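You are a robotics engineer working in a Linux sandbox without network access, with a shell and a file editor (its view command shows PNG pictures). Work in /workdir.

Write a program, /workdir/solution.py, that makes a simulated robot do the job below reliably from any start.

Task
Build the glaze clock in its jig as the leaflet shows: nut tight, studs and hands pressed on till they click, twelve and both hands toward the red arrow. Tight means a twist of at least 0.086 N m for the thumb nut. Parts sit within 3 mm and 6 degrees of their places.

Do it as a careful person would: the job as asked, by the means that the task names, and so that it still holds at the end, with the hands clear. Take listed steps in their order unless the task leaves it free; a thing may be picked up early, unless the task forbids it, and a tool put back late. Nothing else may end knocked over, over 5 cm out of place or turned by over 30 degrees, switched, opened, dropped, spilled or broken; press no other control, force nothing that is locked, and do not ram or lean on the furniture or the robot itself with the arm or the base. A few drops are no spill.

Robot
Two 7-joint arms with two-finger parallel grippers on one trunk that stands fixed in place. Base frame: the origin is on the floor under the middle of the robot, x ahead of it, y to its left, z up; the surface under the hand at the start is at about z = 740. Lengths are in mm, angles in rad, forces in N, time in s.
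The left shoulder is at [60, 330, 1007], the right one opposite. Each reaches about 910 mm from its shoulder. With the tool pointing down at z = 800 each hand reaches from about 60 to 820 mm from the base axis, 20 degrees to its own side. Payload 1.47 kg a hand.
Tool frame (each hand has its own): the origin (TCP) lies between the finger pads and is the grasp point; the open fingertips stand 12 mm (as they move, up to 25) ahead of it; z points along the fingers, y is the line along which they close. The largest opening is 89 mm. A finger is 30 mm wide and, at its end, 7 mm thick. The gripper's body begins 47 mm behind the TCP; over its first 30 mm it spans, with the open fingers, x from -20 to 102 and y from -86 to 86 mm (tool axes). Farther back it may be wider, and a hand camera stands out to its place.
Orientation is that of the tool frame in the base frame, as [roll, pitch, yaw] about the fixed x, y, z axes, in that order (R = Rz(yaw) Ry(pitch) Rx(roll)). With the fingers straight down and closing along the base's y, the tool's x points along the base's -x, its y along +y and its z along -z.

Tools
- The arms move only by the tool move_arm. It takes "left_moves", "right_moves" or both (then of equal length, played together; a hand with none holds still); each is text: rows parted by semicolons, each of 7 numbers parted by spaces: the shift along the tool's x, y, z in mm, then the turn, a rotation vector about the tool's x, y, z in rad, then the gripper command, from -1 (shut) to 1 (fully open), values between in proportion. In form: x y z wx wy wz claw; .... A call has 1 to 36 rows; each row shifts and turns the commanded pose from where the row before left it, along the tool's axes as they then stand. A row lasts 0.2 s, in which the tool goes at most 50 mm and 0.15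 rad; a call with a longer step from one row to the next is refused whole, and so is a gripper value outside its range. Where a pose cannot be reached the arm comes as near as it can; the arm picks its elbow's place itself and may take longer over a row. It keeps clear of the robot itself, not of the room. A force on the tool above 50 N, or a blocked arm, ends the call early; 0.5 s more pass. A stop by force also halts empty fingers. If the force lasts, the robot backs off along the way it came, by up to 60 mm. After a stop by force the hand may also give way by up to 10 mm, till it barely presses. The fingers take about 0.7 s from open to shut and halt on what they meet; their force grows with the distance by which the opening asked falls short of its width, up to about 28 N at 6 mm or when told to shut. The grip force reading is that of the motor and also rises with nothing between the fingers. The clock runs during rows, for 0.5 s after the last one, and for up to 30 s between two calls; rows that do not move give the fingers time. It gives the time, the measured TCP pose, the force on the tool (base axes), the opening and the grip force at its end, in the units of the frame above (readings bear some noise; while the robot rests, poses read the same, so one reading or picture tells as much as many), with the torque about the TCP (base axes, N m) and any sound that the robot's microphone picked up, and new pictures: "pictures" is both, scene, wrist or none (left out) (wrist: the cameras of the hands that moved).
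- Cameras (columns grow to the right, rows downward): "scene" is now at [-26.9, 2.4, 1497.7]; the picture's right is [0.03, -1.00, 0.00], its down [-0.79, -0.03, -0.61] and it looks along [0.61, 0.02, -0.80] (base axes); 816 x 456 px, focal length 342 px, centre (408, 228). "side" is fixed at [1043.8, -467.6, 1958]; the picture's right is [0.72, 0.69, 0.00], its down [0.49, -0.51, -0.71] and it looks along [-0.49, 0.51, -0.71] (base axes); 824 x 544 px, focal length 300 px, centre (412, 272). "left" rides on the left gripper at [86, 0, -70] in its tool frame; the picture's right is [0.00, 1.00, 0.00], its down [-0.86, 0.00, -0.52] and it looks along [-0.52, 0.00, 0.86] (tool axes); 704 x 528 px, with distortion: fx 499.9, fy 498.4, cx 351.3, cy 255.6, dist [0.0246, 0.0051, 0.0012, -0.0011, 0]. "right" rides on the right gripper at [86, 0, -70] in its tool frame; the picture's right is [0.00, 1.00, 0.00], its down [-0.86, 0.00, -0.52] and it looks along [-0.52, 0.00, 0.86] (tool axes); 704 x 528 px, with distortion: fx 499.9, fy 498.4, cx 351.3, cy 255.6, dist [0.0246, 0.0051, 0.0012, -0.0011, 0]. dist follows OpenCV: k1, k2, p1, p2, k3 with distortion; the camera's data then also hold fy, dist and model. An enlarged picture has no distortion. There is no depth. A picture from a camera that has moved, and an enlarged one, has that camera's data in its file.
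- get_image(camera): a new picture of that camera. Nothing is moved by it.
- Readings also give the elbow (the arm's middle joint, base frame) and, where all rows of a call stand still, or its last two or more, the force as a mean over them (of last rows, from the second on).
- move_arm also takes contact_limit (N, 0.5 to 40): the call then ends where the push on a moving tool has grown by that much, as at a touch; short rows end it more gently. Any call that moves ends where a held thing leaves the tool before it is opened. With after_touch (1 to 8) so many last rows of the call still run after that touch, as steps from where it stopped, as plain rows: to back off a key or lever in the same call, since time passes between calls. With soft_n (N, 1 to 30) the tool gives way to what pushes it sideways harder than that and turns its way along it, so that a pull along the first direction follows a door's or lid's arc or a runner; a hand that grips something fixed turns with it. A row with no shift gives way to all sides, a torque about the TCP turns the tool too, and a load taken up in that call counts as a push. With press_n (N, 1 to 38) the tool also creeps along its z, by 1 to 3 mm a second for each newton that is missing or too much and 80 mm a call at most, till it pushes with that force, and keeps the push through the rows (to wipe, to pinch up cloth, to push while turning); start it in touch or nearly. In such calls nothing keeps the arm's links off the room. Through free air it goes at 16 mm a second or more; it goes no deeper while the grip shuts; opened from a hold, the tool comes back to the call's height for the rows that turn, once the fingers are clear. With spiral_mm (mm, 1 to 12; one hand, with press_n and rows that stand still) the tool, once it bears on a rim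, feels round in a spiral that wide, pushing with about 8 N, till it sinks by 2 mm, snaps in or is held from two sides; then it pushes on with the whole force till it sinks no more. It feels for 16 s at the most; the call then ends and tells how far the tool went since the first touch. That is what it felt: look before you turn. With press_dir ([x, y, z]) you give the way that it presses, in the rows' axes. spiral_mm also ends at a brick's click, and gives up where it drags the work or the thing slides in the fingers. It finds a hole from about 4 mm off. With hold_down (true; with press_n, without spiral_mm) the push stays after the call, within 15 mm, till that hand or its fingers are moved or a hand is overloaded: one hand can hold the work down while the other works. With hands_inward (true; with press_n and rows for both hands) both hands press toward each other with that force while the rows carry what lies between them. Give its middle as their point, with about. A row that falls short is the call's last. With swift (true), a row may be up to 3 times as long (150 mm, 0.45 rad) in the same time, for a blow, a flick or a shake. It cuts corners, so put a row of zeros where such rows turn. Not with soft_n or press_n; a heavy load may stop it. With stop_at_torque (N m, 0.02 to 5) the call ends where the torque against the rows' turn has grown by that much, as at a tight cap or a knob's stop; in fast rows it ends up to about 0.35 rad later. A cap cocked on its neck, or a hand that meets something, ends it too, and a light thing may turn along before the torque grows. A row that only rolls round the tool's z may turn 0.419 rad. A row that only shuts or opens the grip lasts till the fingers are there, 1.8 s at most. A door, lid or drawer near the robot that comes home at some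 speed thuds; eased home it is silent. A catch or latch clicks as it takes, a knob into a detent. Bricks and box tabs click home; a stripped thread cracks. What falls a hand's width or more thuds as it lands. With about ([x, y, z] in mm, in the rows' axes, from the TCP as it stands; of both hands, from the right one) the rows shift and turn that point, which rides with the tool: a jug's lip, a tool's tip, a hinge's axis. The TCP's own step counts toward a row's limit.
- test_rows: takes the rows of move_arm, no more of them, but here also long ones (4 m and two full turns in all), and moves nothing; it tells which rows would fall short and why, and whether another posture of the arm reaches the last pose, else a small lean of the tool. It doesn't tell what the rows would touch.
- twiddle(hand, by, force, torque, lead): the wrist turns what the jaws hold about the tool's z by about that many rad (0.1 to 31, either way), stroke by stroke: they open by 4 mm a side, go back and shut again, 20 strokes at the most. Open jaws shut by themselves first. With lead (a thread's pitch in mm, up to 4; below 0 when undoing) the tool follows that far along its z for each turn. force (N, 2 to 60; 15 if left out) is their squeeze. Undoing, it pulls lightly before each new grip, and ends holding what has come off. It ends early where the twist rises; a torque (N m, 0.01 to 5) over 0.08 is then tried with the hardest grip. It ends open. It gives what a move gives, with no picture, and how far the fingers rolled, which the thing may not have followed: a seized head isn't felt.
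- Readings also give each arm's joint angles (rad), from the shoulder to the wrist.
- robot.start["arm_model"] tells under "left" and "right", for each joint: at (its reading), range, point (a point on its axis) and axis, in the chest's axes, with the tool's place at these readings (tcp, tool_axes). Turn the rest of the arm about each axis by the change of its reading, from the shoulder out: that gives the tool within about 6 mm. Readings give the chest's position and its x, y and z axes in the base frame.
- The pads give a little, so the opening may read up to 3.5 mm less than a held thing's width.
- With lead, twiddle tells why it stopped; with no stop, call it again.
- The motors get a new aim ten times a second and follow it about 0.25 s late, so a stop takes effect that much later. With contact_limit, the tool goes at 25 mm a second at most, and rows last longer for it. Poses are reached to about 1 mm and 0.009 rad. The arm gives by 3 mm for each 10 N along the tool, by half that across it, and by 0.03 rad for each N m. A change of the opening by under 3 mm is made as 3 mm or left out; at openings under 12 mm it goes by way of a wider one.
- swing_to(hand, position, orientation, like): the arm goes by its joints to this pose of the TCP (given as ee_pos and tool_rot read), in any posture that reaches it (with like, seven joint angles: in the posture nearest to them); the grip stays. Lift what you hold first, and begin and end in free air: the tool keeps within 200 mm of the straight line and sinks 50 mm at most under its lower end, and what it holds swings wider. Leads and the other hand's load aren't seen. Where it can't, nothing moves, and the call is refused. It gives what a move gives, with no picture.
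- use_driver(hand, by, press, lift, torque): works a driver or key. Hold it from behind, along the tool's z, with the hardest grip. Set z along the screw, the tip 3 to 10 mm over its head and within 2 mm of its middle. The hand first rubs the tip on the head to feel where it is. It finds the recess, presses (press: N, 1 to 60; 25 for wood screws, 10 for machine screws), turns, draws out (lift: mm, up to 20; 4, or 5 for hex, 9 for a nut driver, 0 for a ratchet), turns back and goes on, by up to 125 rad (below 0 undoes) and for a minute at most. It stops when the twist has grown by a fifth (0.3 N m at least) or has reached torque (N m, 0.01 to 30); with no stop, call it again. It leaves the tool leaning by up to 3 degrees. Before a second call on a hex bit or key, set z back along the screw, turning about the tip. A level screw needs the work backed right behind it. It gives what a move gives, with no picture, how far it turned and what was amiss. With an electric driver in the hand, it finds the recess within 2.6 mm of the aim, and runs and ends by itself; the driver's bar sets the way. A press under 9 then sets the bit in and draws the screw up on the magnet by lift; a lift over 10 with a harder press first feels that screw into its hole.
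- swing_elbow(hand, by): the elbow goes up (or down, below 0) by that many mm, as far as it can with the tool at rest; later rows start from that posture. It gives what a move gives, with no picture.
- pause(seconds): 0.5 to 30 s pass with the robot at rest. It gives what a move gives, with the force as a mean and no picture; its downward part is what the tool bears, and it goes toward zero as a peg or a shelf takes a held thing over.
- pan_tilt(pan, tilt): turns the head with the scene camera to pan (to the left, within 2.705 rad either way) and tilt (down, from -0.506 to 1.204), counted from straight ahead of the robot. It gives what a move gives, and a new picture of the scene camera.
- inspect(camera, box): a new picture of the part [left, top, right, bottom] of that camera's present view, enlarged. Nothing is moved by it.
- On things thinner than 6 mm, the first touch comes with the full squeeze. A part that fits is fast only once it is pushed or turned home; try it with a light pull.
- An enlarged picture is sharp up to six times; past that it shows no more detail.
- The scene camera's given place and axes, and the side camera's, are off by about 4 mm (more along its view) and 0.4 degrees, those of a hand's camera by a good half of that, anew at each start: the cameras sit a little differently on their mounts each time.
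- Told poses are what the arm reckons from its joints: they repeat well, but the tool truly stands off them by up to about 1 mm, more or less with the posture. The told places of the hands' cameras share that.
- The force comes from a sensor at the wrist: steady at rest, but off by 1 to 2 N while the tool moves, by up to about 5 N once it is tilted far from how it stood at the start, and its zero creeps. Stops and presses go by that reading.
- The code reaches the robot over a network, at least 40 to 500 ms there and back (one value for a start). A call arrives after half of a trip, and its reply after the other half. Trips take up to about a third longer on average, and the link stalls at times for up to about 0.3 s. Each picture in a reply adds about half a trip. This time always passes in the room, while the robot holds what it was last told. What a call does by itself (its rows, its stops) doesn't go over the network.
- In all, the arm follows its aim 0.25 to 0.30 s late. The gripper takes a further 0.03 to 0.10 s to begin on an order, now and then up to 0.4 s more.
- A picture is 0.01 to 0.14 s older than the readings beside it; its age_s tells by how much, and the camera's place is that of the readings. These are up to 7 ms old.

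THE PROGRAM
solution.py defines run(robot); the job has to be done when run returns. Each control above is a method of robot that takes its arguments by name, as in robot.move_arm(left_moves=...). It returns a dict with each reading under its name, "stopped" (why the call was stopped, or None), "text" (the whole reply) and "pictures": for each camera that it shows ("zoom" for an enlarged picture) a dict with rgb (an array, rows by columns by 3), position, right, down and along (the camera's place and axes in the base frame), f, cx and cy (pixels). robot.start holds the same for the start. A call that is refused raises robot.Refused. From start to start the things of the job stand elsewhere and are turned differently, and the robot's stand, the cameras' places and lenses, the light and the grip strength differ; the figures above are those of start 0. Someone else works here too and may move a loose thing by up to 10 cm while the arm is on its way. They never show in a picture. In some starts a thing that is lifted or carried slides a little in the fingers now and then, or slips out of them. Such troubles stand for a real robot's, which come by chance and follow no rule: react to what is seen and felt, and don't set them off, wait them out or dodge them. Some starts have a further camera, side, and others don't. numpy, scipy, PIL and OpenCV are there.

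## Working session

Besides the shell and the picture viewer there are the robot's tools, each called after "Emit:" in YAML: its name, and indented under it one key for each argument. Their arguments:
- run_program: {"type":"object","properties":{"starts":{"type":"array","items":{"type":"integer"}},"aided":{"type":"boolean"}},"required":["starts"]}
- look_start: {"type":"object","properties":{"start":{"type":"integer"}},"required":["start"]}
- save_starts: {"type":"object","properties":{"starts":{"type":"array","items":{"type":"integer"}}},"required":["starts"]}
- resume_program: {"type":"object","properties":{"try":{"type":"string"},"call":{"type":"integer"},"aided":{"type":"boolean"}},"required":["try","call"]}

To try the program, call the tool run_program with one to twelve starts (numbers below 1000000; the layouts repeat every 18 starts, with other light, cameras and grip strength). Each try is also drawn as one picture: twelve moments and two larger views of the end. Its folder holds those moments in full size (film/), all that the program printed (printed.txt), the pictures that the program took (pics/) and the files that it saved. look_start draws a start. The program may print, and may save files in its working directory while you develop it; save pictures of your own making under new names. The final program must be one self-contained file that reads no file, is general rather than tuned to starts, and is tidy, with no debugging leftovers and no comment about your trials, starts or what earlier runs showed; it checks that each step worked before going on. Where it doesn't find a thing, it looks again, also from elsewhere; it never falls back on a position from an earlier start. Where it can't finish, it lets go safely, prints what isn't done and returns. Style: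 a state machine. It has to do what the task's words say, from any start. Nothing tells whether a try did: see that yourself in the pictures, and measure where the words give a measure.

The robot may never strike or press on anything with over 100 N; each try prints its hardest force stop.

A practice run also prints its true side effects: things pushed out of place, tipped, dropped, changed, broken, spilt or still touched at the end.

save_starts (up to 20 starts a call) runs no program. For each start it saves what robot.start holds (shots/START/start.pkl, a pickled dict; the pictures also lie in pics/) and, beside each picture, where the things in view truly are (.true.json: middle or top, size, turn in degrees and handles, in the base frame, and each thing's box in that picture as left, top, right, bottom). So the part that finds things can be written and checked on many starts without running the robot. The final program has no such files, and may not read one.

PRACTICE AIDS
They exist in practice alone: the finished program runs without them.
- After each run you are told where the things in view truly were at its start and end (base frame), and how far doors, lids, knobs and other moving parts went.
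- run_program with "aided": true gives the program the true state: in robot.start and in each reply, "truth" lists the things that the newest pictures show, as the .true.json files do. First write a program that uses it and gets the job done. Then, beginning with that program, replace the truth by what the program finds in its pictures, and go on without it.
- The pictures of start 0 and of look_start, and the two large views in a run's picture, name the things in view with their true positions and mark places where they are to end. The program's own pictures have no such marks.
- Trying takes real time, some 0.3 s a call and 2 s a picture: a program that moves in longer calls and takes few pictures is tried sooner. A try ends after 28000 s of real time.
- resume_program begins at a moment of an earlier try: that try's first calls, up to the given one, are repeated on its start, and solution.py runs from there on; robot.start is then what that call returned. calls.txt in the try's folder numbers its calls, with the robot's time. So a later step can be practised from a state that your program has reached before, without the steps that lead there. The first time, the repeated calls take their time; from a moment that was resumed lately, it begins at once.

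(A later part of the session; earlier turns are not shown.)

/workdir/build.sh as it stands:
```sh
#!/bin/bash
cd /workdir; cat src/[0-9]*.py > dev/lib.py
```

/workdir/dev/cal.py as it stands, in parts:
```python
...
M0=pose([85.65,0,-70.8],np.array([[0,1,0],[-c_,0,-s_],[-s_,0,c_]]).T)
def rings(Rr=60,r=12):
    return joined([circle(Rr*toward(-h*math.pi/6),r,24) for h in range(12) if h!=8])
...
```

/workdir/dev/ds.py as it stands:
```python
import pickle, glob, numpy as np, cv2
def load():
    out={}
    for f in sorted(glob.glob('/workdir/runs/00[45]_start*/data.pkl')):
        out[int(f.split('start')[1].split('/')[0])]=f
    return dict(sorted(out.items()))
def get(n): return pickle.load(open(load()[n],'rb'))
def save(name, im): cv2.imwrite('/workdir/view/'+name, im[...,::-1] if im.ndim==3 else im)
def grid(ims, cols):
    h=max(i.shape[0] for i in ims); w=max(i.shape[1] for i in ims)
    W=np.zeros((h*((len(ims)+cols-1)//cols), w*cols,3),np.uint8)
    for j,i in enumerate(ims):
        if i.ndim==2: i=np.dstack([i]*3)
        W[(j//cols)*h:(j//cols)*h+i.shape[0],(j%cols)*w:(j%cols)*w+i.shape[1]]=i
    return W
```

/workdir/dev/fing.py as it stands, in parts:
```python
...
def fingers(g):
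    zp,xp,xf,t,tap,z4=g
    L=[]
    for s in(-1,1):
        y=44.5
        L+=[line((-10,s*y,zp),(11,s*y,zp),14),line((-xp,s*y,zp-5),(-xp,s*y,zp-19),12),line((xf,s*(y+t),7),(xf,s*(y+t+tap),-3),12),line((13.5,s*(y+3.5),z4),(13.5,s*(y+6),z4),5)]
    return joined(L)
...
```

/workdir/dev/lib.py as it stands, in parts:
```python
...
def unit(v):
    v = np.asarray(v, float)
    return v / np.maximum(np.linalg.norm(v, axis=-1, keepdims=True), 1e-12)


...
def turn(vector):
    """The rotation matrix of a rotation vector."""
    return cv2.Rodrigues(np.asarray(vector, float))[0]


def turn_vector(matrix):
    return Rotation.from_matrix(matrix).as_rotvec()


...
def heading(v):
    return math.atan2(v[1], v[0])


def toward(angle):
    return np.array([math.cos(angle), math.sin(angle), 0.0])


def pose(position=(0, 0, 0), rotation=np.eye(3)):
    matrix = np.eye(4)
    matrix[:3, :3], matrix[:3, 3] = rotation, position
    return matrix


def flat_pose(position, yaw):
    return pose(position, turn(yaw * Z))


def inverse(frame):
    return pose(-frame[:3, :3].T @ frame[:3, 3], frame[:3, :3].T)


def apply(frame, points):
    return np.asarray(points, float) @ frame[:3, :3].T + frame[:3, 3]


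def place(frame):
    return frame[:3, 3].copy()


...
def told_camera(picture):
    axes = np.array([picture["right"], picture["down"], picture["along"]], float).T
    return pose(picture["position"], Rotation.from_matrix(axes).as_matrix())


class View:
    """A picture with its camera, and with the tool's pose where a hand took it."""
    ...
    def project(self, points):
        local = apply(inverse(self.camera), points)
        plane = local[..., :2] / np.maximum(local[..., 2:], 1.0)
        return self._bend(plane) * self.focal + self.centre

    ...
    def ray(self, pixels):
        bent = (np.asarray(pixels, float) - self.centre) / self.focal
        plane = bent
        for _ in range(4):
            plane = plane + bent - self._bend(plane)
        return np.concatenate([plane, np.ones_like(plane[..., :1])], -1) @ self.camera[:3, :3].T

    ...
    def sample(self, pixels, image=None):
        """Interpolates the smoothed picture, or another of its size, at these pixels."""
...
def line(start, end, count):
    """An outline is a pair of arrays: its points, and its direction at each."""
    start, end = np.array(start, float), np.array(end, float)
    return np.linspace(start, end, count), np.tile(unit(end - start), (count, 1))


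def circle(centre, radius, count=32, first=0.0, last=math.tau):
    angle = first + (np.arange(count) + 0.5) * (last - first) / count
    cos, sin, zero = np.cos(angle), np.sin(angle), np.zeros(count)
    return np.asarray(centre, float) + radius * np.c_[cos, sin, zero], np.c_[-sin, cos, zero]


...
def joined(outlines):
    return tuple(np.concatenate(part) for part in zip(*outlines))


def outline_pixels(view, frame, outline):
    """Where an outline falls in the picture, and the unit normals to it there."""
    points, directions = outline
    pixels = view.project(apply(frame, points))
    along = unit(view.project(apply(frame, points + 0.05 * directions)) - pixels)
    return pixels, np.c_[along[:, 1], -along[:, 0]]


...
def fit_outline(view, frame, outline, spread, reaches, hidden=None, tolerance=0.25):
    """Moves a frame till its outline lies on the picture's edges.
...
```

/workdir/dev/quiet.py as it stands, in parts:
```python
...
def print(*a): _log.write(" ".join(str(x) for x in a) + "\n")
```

View /workdir/view/a.png

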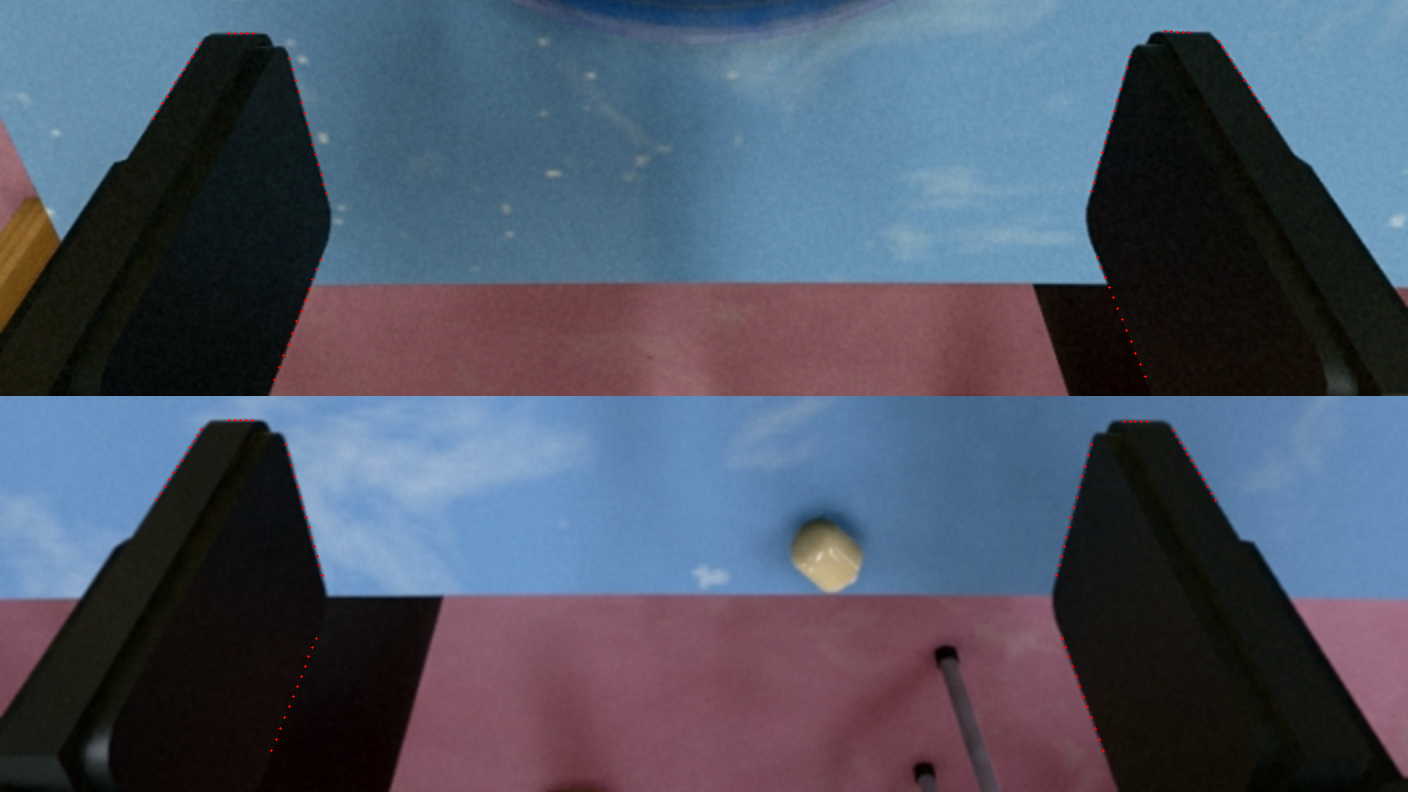

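```bash
cd /workdir; cat > src/30_calibration.py <<'E'
# --------------------------------------------------------------------------
# The gripper, and where its camera really sits
# --------------------------------------------------------------------------

FULL_OPENING = 89.0
FINGER_HALF_WIDTH = 16.0
FINGER_THICKNESS = 7.0
CAMERA_LOOK = math.asin(0.5172)
NOMINAL_MOUNT = pose((85.65, 0, -70.3), turn(-CAMERA_LOOK * Y) @ turn(math.pi / 2 * Z))


def tip_ahead(opening):
    """How far the fingertips stand ahead of the TCP at this opening."""
    return math.sqrt(55.0 ** 2 - (opening / 2 - 9.0) ** 2) - 30.0


def finger_outline(side):
    """The straight edges of a fully open finger, as its own camera sees them."""
    pad, back = side * FULL_OPENING / 2, side * (FULL_OPENING / 2 + 6.46)
    return joined([line((-10, pad, 10.4), (11, pad, 10.4), 14),
                   line((-15, pad, 5), (-15, pad, -9), 12),
                   line((16, back, 7), (16, back, -3), 12),
                   line((13.5, pad + side * 3.5, 11.4), (13.5, pad + side * 6, 11.4), 5)])


def find_mount(picture):
    """The camera's pose in the tool frame, from a picture of the open fingers."""
    view = View(picture, NOMINAL_MOUNT)
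    shade = np.log(view.smooth.max(2) + 10)
    shifts = np.stack(np.meshgrid(*[np.arange(-28.0, 29.0)] * 2), -1).reshape(-1, 1, 2)
    found = []
    for side in (-1, 1):
        pixels, normals = outline_pixels(view, np.eye(4), finger_outline(side))
        contrast = (view.sample(pixels + shifts + 1.5 * normals, shade)
                    - view.sample(pixels + shifts - 1.5 * normals, shade))
        shift = shifts[np.minimum(np.abs(contrast), 0.8).mean(1).argmax()]
        found.append((finger_outline(side)[0][26:], pixels[26:] + shift))
    points, pixels = joined(found)
    across = np.eye(3) - np.einsum("ni,nj->nij", *[unit(view.ray(pixels))] * 2)
    eye = np.linalg.solve(across.sum(0), np.einsum("nij,nj->i", across, points))
    view.camera = pose(eye, NOMINAL_MOUNT[:3, :3])
    both = joined([finger_outline(-1), finger_outline(1)])
    fit = fit_outline(view, np.eye(4), lambda _: both, [2, 2, 2, .004, .004, .004],
                      [0.8, 0.5, 0.3, 0.3], tolerance=0.15)
    return inverse(fit.frame) @ view.camera, fit.share


E
./build.sh; cd dev; cat > cal2.py <<'E'
from lib import *
from ds import *
from cal import rings, M0
np.set_printoptions(precision=2,suppress=True,linewidth=150)
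for n,yaw in((18,55),(27,131),(33,-174)):
    d=pickle.load(open(f'/workdir/runs/006_start{n}/data.pkl','rb'))
    Ms=[find_mount(x['pic']) for x in d['data'] if x['tag'] in('cal','f89')]
    print(n,np.mean([place(m) for m,s in Ms],0),np.std([place(m) for m,s in Ms],0),min(s for m,s in Ms), np.degrees(np.std([turn_vector(M0[:3,:3].T@m[:3,:3]) for m,s in Ms],0)))
    M=Ms[-1][0]
    for x in d['data']:
        if x['tag']!='cal': continue
        T=told_camera(x['pic'])@inverse(M0); v=View(x['pic'],T@M)
        F=flat_pose([d['F'][0],d['F'][1],746],math.radians(yaw+90))
        f=fit_outline(v,F,lambda fr:rings(61,12.5),[5,5,5,.02,.02,.05],[5,3,2,1,.6,.6])
        print('   ',place(f.frame),np.degrees(turn_vector(f.frame[:3,:3]@F[:3,:3].T)),round(f.share,2),f.seen)
E
python3 cal2.py
```

```text
18 [ 84.65  -0.95 -69.32] [0.03 0.06 0.02] 0.8953488372093024 [0.01 0.02 0.02]
    [585.82 340.34 747.27] [-0.05 -0.1  -0.35] 0.97 259
    [586.27 340.75 747.33] [ 0.06 -0.24 -0.45] 0.96 264
    [585.95 340.6  747.27] [-0.05 -0.19 -0.43] 0.96 259
    [585.78 339.63 747.07] [-0.12  0.   -0.36] 0.96 260
    [586.17 339.67 746.88] [-0.09 -0.01 -0.37] 1.0 260
    [586.98 339.68 747.18] [ 0.03 -0.02 -0.38] 1.0 262
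    [585.82 340.63 747.5 ] [-0.09 -0.15 -0.37] 1.0 250
    [585.51 340.47 747.26] [-0.   -0.23 -0.36] 0.99 264
    [585.7  340.2  747.13] [ 0.01  0.01 -0.33] 0.95 264
27 [ 85.63  -2.37 -70.87] [0.02 0.04 0.02] 0.8023255813953488 [0.01 0.02 0.  ]
    [510.44 355.12 746.54] [-0.11 -0.28 -0.15] 0.94 264
    [510.9  355.98 746.25] [ 0.06 -0.03 -0.14] 0.97 261
    [510.29 355.88 746.18] [ 0.09 -0.04 -0.21] 0.94 264
    [510.68 354.94 746.75] [-0.16 -0.34 -0.09] 0.95 262
    [510.9  355.04 746.65] [-0.11 -0.32 -0.04] 0.96 264
    [511.5  355.19 746.83] [-0.08 -0.19 -0.05] 1.0 258
    [510.16 354.88 746.45] [ 0.01 -0.4  -0.19] 0.95 258
    [510.51 354.79 746.08] [-0.09 -0.56 -0.17] 0.98 264
    [510.29 355.53 746.69] [-0.15 -0.14 -0.12] 0.95 264
33 [ 85.5   -1.01 -71.43] [0.04 0.04 0.01] 0.9069767441860465 [0.01 0.02 0.01]
    [572.13 395.84 747.3 ] [ 0.14  0.11 -0.11] 0.98 259
    [572.62 396.26 747.21] [-0.09  0.08 -0.01] 0.99 260
    [572.17 396.01 747.03] [-0.01  0.11 -0.06] 0.98 259
    [572.2  395.31 747.34] [ 0.2   0.11 -0.14] 0.95 264
    [572.71 395.21 747.56] [ 0.2   0.01 -0.05] 0.97 260
    [572.61 395.36 747.44] [ 0.2  -0.    0.02] 0.98 260
    [572.11 395.66 746.93] [ 0.13  0.29 -0.11] 0.95 250
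    [572.28 395.5  747.19] [ 0.34  0.2  -0.09] 0.98 264
    [572.09 395.56 747.44] [ 0.1   0.07 -0.09] 0.98 264
```

```bash
cd /workdir; python3 - <<'E'
import re
p='src/30_calibration.py'; s=open(p).read()
s=s.replace("line((-10, pad, 10.4), (11, pad, 10.4), 14)","line((-9.5, pad, 10.8), (11.5, pad, 10.8), 14)").replace("line((-15, pad, 5), (-15, pad, -9), 12)","line((-14.5, pad, 5), (-14.5, pad, -9), 12)").replace("line((16, back, 7), (16, back, -3), 12)","line((16.5, back, 7), (16.5, back, -3), 12)").replace("line((13.5, pad + side * 3.5, 11.4), (13.5, pad + side * 6, 11.4), 5)","line((14, pad + side * 3.5, 11.8), (14, pad + side * 6, 11.8), 5)")
open(p,'w').write(s)
E
./build.sh
cd dev; cat >> ds.py <<'E'
import json, math
def pic(run,name):
    p=json.load(open(f'/workdir/runs/{run}/pics/{name}.json')); p['rgb']=cv2.imread(f'/workdir/runs/{run}/pics/{name}.png')[...,::-1].copy(); return p
def told(h):
    import lib
    return lib.pose((85.65,0,-70.8 if h=='left' else -69.9), lib.NOMINAL_MOUNT[:3,:3])
def hview(p,h,M):
    import lib
    T=lib.told_camera(p)@lib.inverse(told(h)); return lib.View(p,T@M,T)
def rect(v,frame,u0,u1,v0,v1,sc,a=0,b=1,off=0,step=10):
    """rectified plane of frame: axis a to the right, b upward, third = off"""
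    import lib
    U,W=np.meshgrid(np.arange(u0,u1,1/sc),np.arange(v1,v0,-1/sc)); P=np.zeros(U.shape+(3,))+off; P[...,a]=U; P[...,b]=W
    im=v.sample(v.project(lib.apply(frame,P)),v.rgb).copy()
    for u in np.arange(math.ceil(u0/step)*step,u1,step):
        x=int((u-u0)*sc); im[::4,x]=(255,0,255); cv2.putText(im,str(int(u)),(x+1,10),0,.35,(255,255,255))
    for w in np.arange(math.ceil(v0/step)*step,v1,step):
        y=min(int((v1-w)*sc),len(im)-1); im[y,::4]=(255,0,255); cv2.putText(im,str(int(w)),(1,y-1),0,.35,(255,255,255))
    return im
def draw(v,frame,out,im=None,col=(255,0,0),k=1):
    import lib
    im=cv2.resize(v.rgb,None,fx=k,fy=k) if im is None else im
    for p in v.project(lib.apply(frame,out[0])): cv2.circle(im,(int(p[0]*k),int(p[1]*k)),1,col,-1)
    return im
E
python3 - <<'E'
from lib import *
from ds import *
np.set_printoptions(precision=2,suppress=True,linewidth=150)
R='003_start0'
M={h:find_mount(pic(R,'000_'+h)) for h in('left','right')}; print({h:(place(m[0]),m[1]) for h,m in M.items()})
v=hview(pic(R,'003_zoom'),'left',M['left'][0]); v2=hview(pic(R,'005_zoom'),'left',M['left'][0])
def tri(*a):
    A=np.zeros((3,3));b=np.zeros(3)
    for v,p in a:
        r=unit(v.ray(np.array(p,float))); Q=np.eye(3)-np.outer(r,r); A+=Q; b+=Q@place(v.camera)
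    return np.linalg.solve(A,b)
print('screw',tri((v,(214.5,444.5)),(v2,(908-704,45))), tri((v,(493,445)),(v2,(784-704,280))))
print('post',tri((v,(233,339)),(v2,(1052-704,179))), tri((v,(476,340)),(v2,(914-704,333))), tri((v,(232,95)),(v2,(1318-704,279))),tri((v,(478,96)),(v2,(1138-704,393))))
print('arrow',tri((v,(324,14)),(v2,(1312-704,325))),tri((v,(387,14)),(v2,(1264-704,353))))
d=get(19); x=[x for x in d['data'] if x['tag']=='jig'][0]; m=find_mount(x['pic'])[0]; v3=hview(x['pic'],'left',m)
save('a.png',grid([rect(v,pose((600,0,752)),-110,130,-85,85,3.3),rect(v3,pose((650,100,752)),-110,130,-85,85,3.3)],2))
E
```

```text
{'left': (array([ 85.78,  -0.83, -69.12]), 1.0), 'right': (array([ 85.64,   0.02, -71.29]), 1.0)}
screw [517.96  59.48 752.35] [517.83 -60.59 752.95]
post [565.2   48.77 766.88] [564.72 -50.5  766.12] [664.81  49.45 766.19] [664.78 -51.3  765.73]
arrow [703.38  12.48 753.47] [703.6  -14.62 753.2 ]
```

View /workdir/view/a.png

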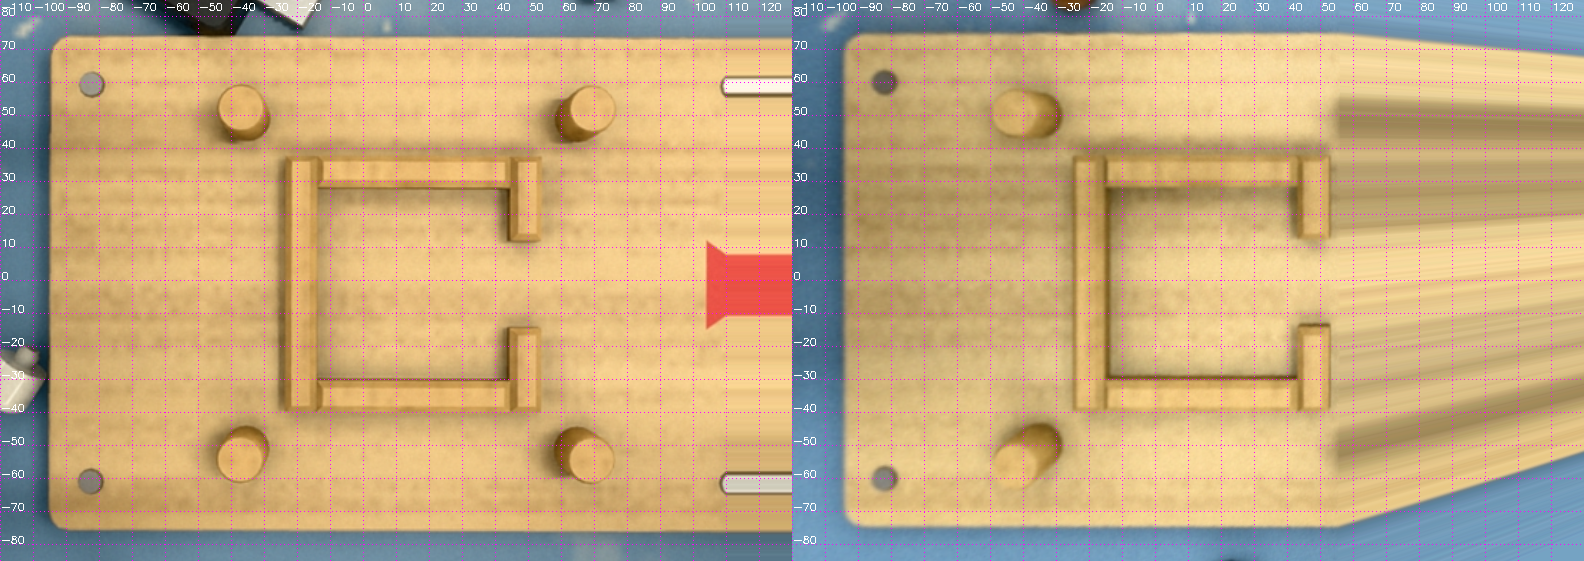

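```bash
cd /workdir/dev; python3 - <<'E'
from lib import *
from ds import *
np.set_printoptions(precision=2,suppress=True,linewidth=150)
R='003_start0'
M={h:find_mount(pic(R,'000_'+h))[0] for h in('left','right')}
V=lambda n,h: hview(pic(R,n+'_zoom'),h,M[h])
def tri(*a):
    A=np.zeros((3,3));b=np.zeros(3)
    for v,p in a:
        r=unit(v.ray(np.array(p,float))); Q=np.eye(3)-np.outer(r,r); A+=Q; b+=Q@place(v.camera)
    return np.linalg.solve(A,b)
d=get(18); Ml=find_mount([x for x in d['data'] if x['tag']=='face'][0]['pic'])[0]; Mr=find_mount([x for x in d['data'] if x['tag']=='fittings'][0]['pic'])[0]
vm=hview([x for x in d['data'] if x['tag']=='movement'][0]['pic'],'left',Ml)
vf=hview([x for x in d['data'] if x['tag']=='fittings'][0]['pic'],'right',Mr)
yaw=math.radians(-121+90); c=np.array([555,107,0])-9*toward(yaw)
vs=V('007','left')
def side(v,c,u0,u1,z0,z1,sc,step=2):
    az=heading(place(v.camera)-c); return rect(v,flat_pose((c[0],c[1],0),az),u0,u1,z0,z1,sc,1,2,0,step)
ims=[rect(vm,flat_pose(c+[0,0,756],yaw),-40,55,-40,40,6), rect(vs,flat_pose(c+[0,0,756],yaw),-40,55,-40,40,6), side(vs,c,-14,14,750,795,11)]
save('a.png',grid(ims,3))
ims=[rect(vf,flat_pose((545,-284,750),math.radians(-5)),-45,45,-100,100,3.2), side(V('018','right'),np.array([530,-213,0]),-14,14,746,772,13), side(V('018','right'),np.array([526,-259,0]),-14,14,746,772,13),
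     rect(V('021','right'),flat_pose((522,-305.3,0),math.radians(-5)),-10,40,746,772,13,0,2,0,2),rect(V('021','right'),flat_pose((518.5,-351,0),math.radians(-5)),-10,54,746,776,12,0,2,0,2)]
W=np.zeros((700,1500,3),np.uint8)
for im,(y,x) in zip(ims,((0,0),(0,300),(0,680),(340,300),(340,960))): W[y:y+im.shape[0],x:x+im.shape[1]]=im[:700-y,:1500-x]
save('b.png',W)
E
```

```text
(no output)
```

View /workdir/view/a.png

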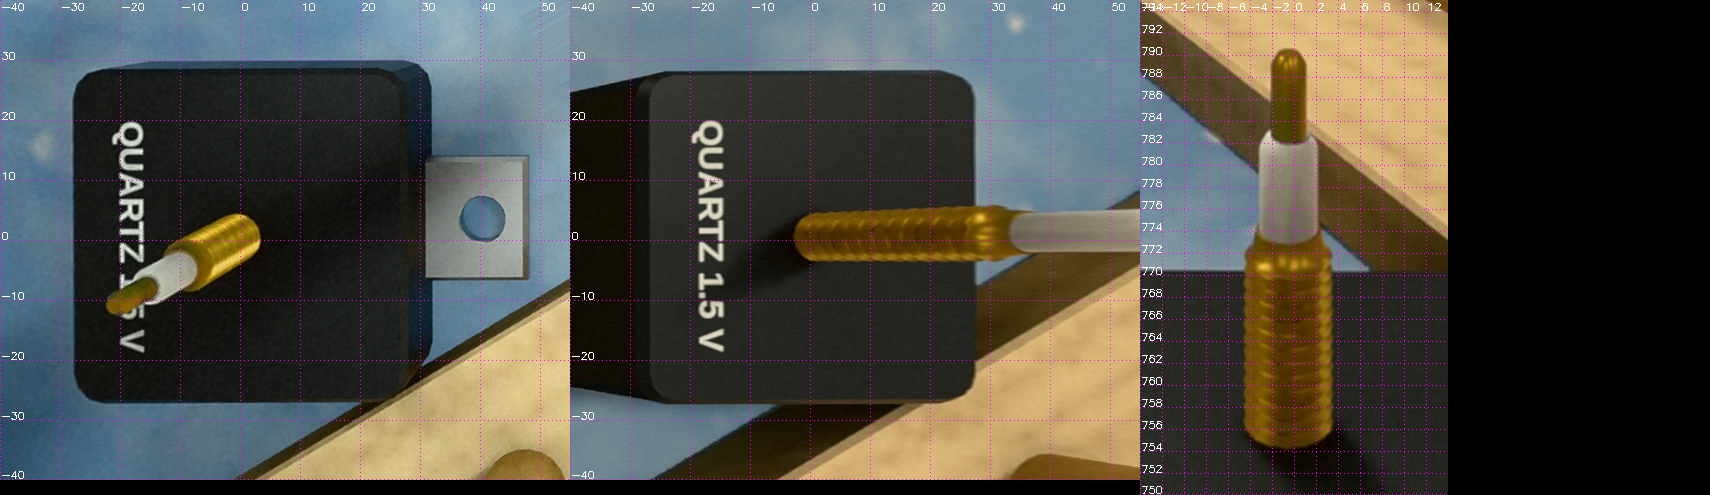

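View /workdir/view/b.png

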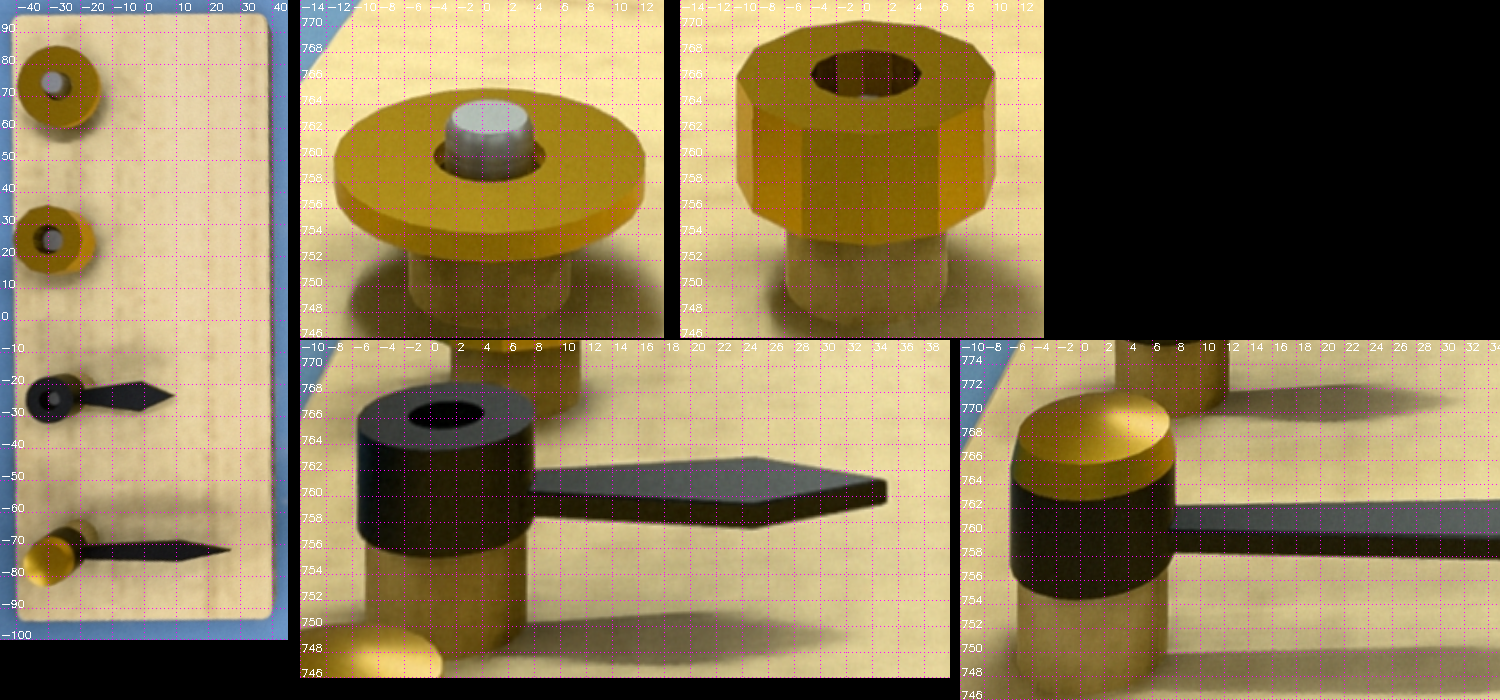

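```bash
cd /workdir; ls; ls dev src runs; cat build.sh
```

```text
build.sh
dev
pics
runs
shots
solution.py
src
start0
view
dev:
base.py
cal.py
cal2.py
ds.py
ex1.py
ex2.py
ex3.py
ex4.py
fing.py
kin.py
lib.py
mont.py
quiet.py

runs:
002_start0
003_start0
004_start19
004_start22
004_start24
004_start25
005_start18
005_start20
005_start21
005_start26
005_start27
005_start28
005_start29
005_start30
005_start31
005_start32
005_start33
005_start34
006_start18
006_start27
006_start33

src:
00_head.py
10_geometry.py
20_views.py
30_calibration.py
#!/bin/bash
cd /workdir; cat src/[0-9]*.py > dev/lib.py
```

```bash
cd /workdir; cat src/*.py
```

```text
"""Builds the glaze clock in its jig, as a state machine.

Lengths are in mm and angles in rad.  A pose is a 4 x 4 matrix in the base frame.
"""
import math
from dataclasses import dataclass, field

import cv2
import numpy as np
from scipy.optimize import linear_sum_assignment
from scipy.spatial.transform import Rotation

# --------------------------------------------------------------------------
# Geometry
# --------------------------------------------------------------------------

X, Y, Z = np.eye(3)


def unit(v):
    v = np.asarray(v, float)
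    return v / np.maximum(np.linalg.norm(v, axis=-1, keepdims=True), 1e-12)


def wrap(angle):
    return (angle + math.pi) % math.tau - math.pi


def turn(vector):
    """The rotation matrix of a rotation vector."""
    return cv2.Rodrigues(np.asarray(vector, float))[0]


def turn_vector(matrix):
    return Rotation.from_matrix(matrix).as_rotvec()


def turn_onto(a, b):
    """The least rotation that takes direction a to direction b."""
    axis = np.cross(a, b)
    return turn(unit(axis) * math.atan2(np.linalg.norm(axis), np.dot(a, b)))


def angle_between(a, b):
    return math.acos(np.clip(unit(a) @ unit(b), -1, 1))


def heading(v):
    return math.atan2(v[1], v[0])


def toward(angle):
    return np.array([math.cos(angle), math.sin(angle), 0.0])


def pose(position=(0, 0, 0), rotation=np.eye(3)):
    matrix = np.eye(4)
    matrix[:3, :3], matrix[:3, 3] = rotation, position
    return matrix


def flat_pose(position, yaw):
    return pose(position, turn(yaw * Z))


def inverse(frame):
    return pose(-frame[:3, :3].T @ frame[:3, 3], frame[:3, :3].T)


def apply(frame, points):
    return np.asarray(points, float) @ frame[:3, :3].T + frame[:3, 3]


def place(frame):
    return frame[:3, 3].copy()


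def yaw_of(frame):
    return heading(frame[:3, 0])


def shifted(frame, by):
    return pose(frame[:3, 3] + by, frame[:3, :3])


def flat_distance(a, b):
    return math.hypot(a[0] - b[0], a[1] - b[1])


def pointing_down(yaw, pitch=0.0):
    """Tool axes with the camera's side toward yaw; a pitch swings the fingers to that side."""
    return turn(yaw * Z) @ np.diag([1.0, -1.0, -1.0]) @ turn(pitch * Y)


# --------------------------------------------------------------------------
# Pictures, and fitting outlines to them
# --------------------------------------------------------------------------

def told_camera(picture):
    axes = np.array([picture["right"], picture["down"], picture["along"]], float).T
    return pose(picture["position"], Rotation.from_matrix(axes).as_matrix())


class View:
    """A picture with its camera, and with the tool's pose where a hand took it."""

    def __init__(self, picture, camera=None, tool=None):
        self.rgb = np.ascontiguousarray(picture["rgb"], np.uint8)
        self.smooth = cv2.GaussianBlur(self.rgb.astype(np.float32), (0, 0), 1.0)
        self.camera = told_camera(picture) if camera is None else camera
        self.tool = tool
        self.focal = np.array([picture["f"], picture.get("fy", picture["f"])], float)
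        self.centre = np.array([picture["cx"], picture["cy"]], float)
        self.lens = np.array(picture.get("dist", np.zeros(5)), float)
        self.size = np.array(self.rgb.shape[1::-1])

    def project(self, points):
        local = apply(inverse(self.camera), points)
        plane = local[..., :2] / np.maximum(local[..., 2:], 1.0)
        return self._bend(plane) * self.focal + self.centre

    def _bend(self, plane):
        if not self.lens.any():
            return plane
        k1, k2, p1, p2, k3 = self.lens
        x, y = plane[..., 0], plane[..., 1]
        r2 = x * x + y * y
        gain = 1 + r2 * (k1 + r2 * (k2 + r2 * k3))
        return np.stack([x * gain + 2 * p1 * x * y + p2 * (r2 + 2 * x * x),
                         y * gain + p1 * (r2 + 2 * y * y) + 2 * p2 * x * y], -1)

    def ray(self, pixels):
        bent = (np.asarray(pixels, float) - self.centre) / self.focal
        plane = bent
        for _ in range(4):
            plane = plane + bent - self._bend(plane)
        return np.concatenate([plane, np.ones_like(plane[..., :1])], -1) @ self.camera[:3, :3].T

    def at_height(self, pixels, z):
        rays, eye = self.ray(pixels), self.camera[:3, 3]
        return eye + rays * ((z - eye[2]) / rays[..., 2:])

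    def scale(self, point):
        """Pixels to a millimetre at that point."""
        return self.focal[0] / max(apply(inverse(self.camera), point)[2], 1.0)

    def inside(self, pixels, margin=2):
        return np.all((pixels > margin) & (pixels < self.size - margin), axis=-1)

    def sample(self, pixels, image=None):
        """Interpolates the smoothed picture, or another of its size, at these pixels."""
        image = self.smooth if image is None else image
        flat = (pixels.reshape(-1, 2) - PIXEL_MIDDLE).astype(np.float32)
        count = len(flat)
        grid = np.concatenate([flat, np.zeros((1024 - count % 1024, 2), np.float32)])
        values = cv2.remap(image, grid.reshape(-1, 1024, 2), None, cv2.INTER_LINEAR,
                           borderMode=cv2.BORDER_REPLICATE)
        return values.reshape(len(grid), -1)[:count].reshape(pixels.shape[:-1] + image.shape[2:])


PIXEL_MIDDLE = 0.5


def line(start, end, count):
    """An outline is a pair of arrays: its points, and its direction at each."""
    start, end = np.array(start, float), np.array(end, float)
    return np.linspace(start, end, count), np.tile(unit(end - start), (count, 1))


def circle(centre, radius, count=32, first=0.0, last=math.tau):
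    angle = first + (np.arange(count) + 0.5) * (last - first) / count
    cos, sin, zero = np.cos(angle), np.sin(angle), np.zeros(count)
    return np.asarray(centre, float) + radius * np.c_[cos, sin, zero], np.c_[-sin, cos, zero]


def box_edges(x0, x1, y0, y1, z, corner, count=14):
    return joined([line((x0 + corner, y0, z), (x1 - corner, y0, z), count),
                   line((x1, y0 + corner, z), (x1, y1 - corner, z), count),
                   line((x1 - corner, y1, z), (x0 + corner, y1, z), count),
                   line((x0, y1 - corner, z), (x0, y0 + corner, z), count)])


def joined(outlines):
    return tuple(np.concatenate(part) for part in zip(*outlines))


def outline_pixels(view, frame, outline):
    """Where an outline falls in the picture, and the unit normals to it there."""
    points, directions = outline
    pixels = view.project(apply(frame, points))
    along = unit(view.project(apply(frame, points + 0.05 * directions)) - pixels)
    return pixels, np.c_[along[:, 1], -along[:, 0]]


def find_edges(view, pixels, normals, reach):
    """Offsets along the normals to the nearest strong change of colour, and its strength."""
    step = 0.5
    offsets = np.arange(-reach - 1.5, reach + 1.6, step)
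    profile = view.sample(pixels[:, None] + offsets[None, :, None] * normals[:, None])
    change = np.linalg.norm(profile[:, 4:] - profile[:, :-4], axis=2)
    offsets = offsets[2:-2]
    peak = (change[:, 1:-1] >= change[:, :-2]) & (change[:, 1:-1] > change[:, 2:])
    merit = np.sqrt(change[:, 1:-1]) * peak * np.exp(-0.5 * (offsets[1:-1] / reach) ** 2)
    best, rows = merit.argmax(1) + 1, np.arange(len(pixels))
    before, top, after = change[rows, best - 1], change[rows, best], change[rows, best + 1]
    fine = 0.5 * (before - after) / np.minimum(before - 2 * top + after, -1e-6)
    return offsets[best] + step * np.clip(fine, -1, 1), top * (merit.max(1) > 0)


@dataclass
class Fit:
    frame: np.ndarray
    share: float          # the part of the outline in view that lies on edges
    seen: int             # the number of outline points in view


def nudged(frame, change):
    return frame @ pose(change[:3], turn(change[3:]))


def fit_outline(view, frame, outline, spread, reaches, hidden=None, tolerance=0.25):
    """Moves a frame till its outline lies on the picture's edges.

    outline(frame) gives the outline in the frame's own axes, spread the doubt about its three
    shifts and three turns (0 fixes one), reaches how far to search in each round (mm), and
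    hidden(points) which points cannot be seen.
    """
    spread = np.array(spread, float)
    free = np.flatnonzero(spread > 0)
    total = np.zeros(6)
    first = frame
    share, seen = 0.0, 0
    for reach in reaches:
        points, directions = outline(frame)
        pixels, normals = outline_pixels(view, frame, (points, directions))
        keep = view.inside(pixels, 4)
        if hidden is not None:
            keep &= ~hidden(apply(frame, points))
        seen = int(keep.sum())
        if seen < 8:
            return Fit(frame, 0.0, seen)
        points, pixels, normals = points[keep], pixels[keep], normals[keep]
        scale = view.scale(apply(frame, points.mean(0)))
        offsets, strength = find_edges(view, pixels, normals, max(reach * scale, 1.5))
        trust = np.clip((strength - 3) / 10, 0, 1)
        slopes = np.stack([np.sum(normals * (view.project(apply(
            nudged(first, total + 1e-4 * np.eye(6)[i]), points)) - pixels), 1) / 1e-4
            for i in free], 1)
        noise = max(0.25 * reach * scale, 0.5)
        change = np.zeros(len(free))
        for width in (4.0, 2.5, 1.5, 1.0, 1.0):
            miss = (offsets - slopes @ change) / (width * noise)
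            weight = trust / (1 + miss ** 2) ** 2 / noise ** 2 * min(1.0, 40 / seen)
            prior = 1 / spread[free] ** 2
            change = np.linalg.solve(slopes.T @ (slopes * weight[:, None]) + np.diag(prior),
                                     slopes.T @ (weight * offsets) - prior * total[free])
        total[free] += change
        frame = nudged(first, total)
        close = np.abs(offsets - slopes @ change) < max(tolerance * scale, 1.0)
        share = float(np.mean(close & (trust > 0.3)))
    return Fit(frame, share, seen)


# --------------------------------------------------------------------------
# The gripper, and where its camera really sits
# --------------------------------------------------------------------------

FULL_OPENING = 89.0
FINGER_HALF_WIDTH = 16.0
FINGER_THICKNESS = 7.0
CAMERA_LOOK = math.asin(0.5172)
NOMINAL_MOUNT = pose((85.65, 0, -70.3), turn(-CAMERA_LOOK * Y) @ turn(math.pi / 2 * Z))


def tip_ahead(opening):
    """How far the fingertips stand ahead of the TCP at this opening."""
    return math.sqrt(55.0 ** 2 - (opening / 2 - 9.0) ** 2) - 30.0


def finger_outline(side):
    """The straight edges of a fully open finger, as its own camera sees them."""
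    pad, back = side * FULL_OPENING / 2, side * (FULL_OPENING / 2 + 6.46)
    return joined([line((-9.5, pad, 10.8), (11.5, pad, 10.8), 14),
                   line((-14.5, pad, 5), (-14.5, pad, -9), 12),
                   line((16.5, back, 7), (16.5, back, -3), 12),
                   line((14, pad + side * 3.5, 11.8), (14, pad + side * 6, 11.8), 5)])


def find_mount(picture):
    """The camera's pose in the tool frame, from a picture of the open fingers."""
    view = View(picture, NOMINAL_MOUNT)
    shade = np.log(view.smooth.max(2) + 10)
    shifts = np.stack(np.meshgrid(*[np.arange(-28.0, 29.0)] * 2), -1).reshape(-1, 1, 2)
    found = []
    for side in (-1, 1):
        pixels, normals = outline_pixels(view, np.eye(4), finger_outline(side))
        contrast = (view.sample(pixels + shifts + 1.5 * normals, shade)
                    - view.sample(pixels + shifts - 1.5 * normals, shade))
        shift = shifts[np.minimum(np.abs(contrast), 0.8).mean(1).argmax()]
        found.append((finger_outline(side)[0][26:], pixels[26:] + shift))
    points, pixels = joined(found)
    across = np.eye(3) - np.einsum("ni,nj->nij", *[unit(view.ray(pixels))] * 2)
    eye = np.linalg.solve(across.sum(0), np.einsum("nij,nj->i", across, points))
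    view.camera = pose(eye, NOMINAL_MOUNT[:3, :3])
    both = joined([finger_outline(-1), finger_outline(1)])
    fit = fit_outline(view, np.eye(4), lambda _: both, [2, 2, 2, .004, .004, .004],
                      [0.8, 0.5, 0.3, 0.3], tolerance=0.15)
    return inverse(fit.frame) @ view.camera, fit.share
```

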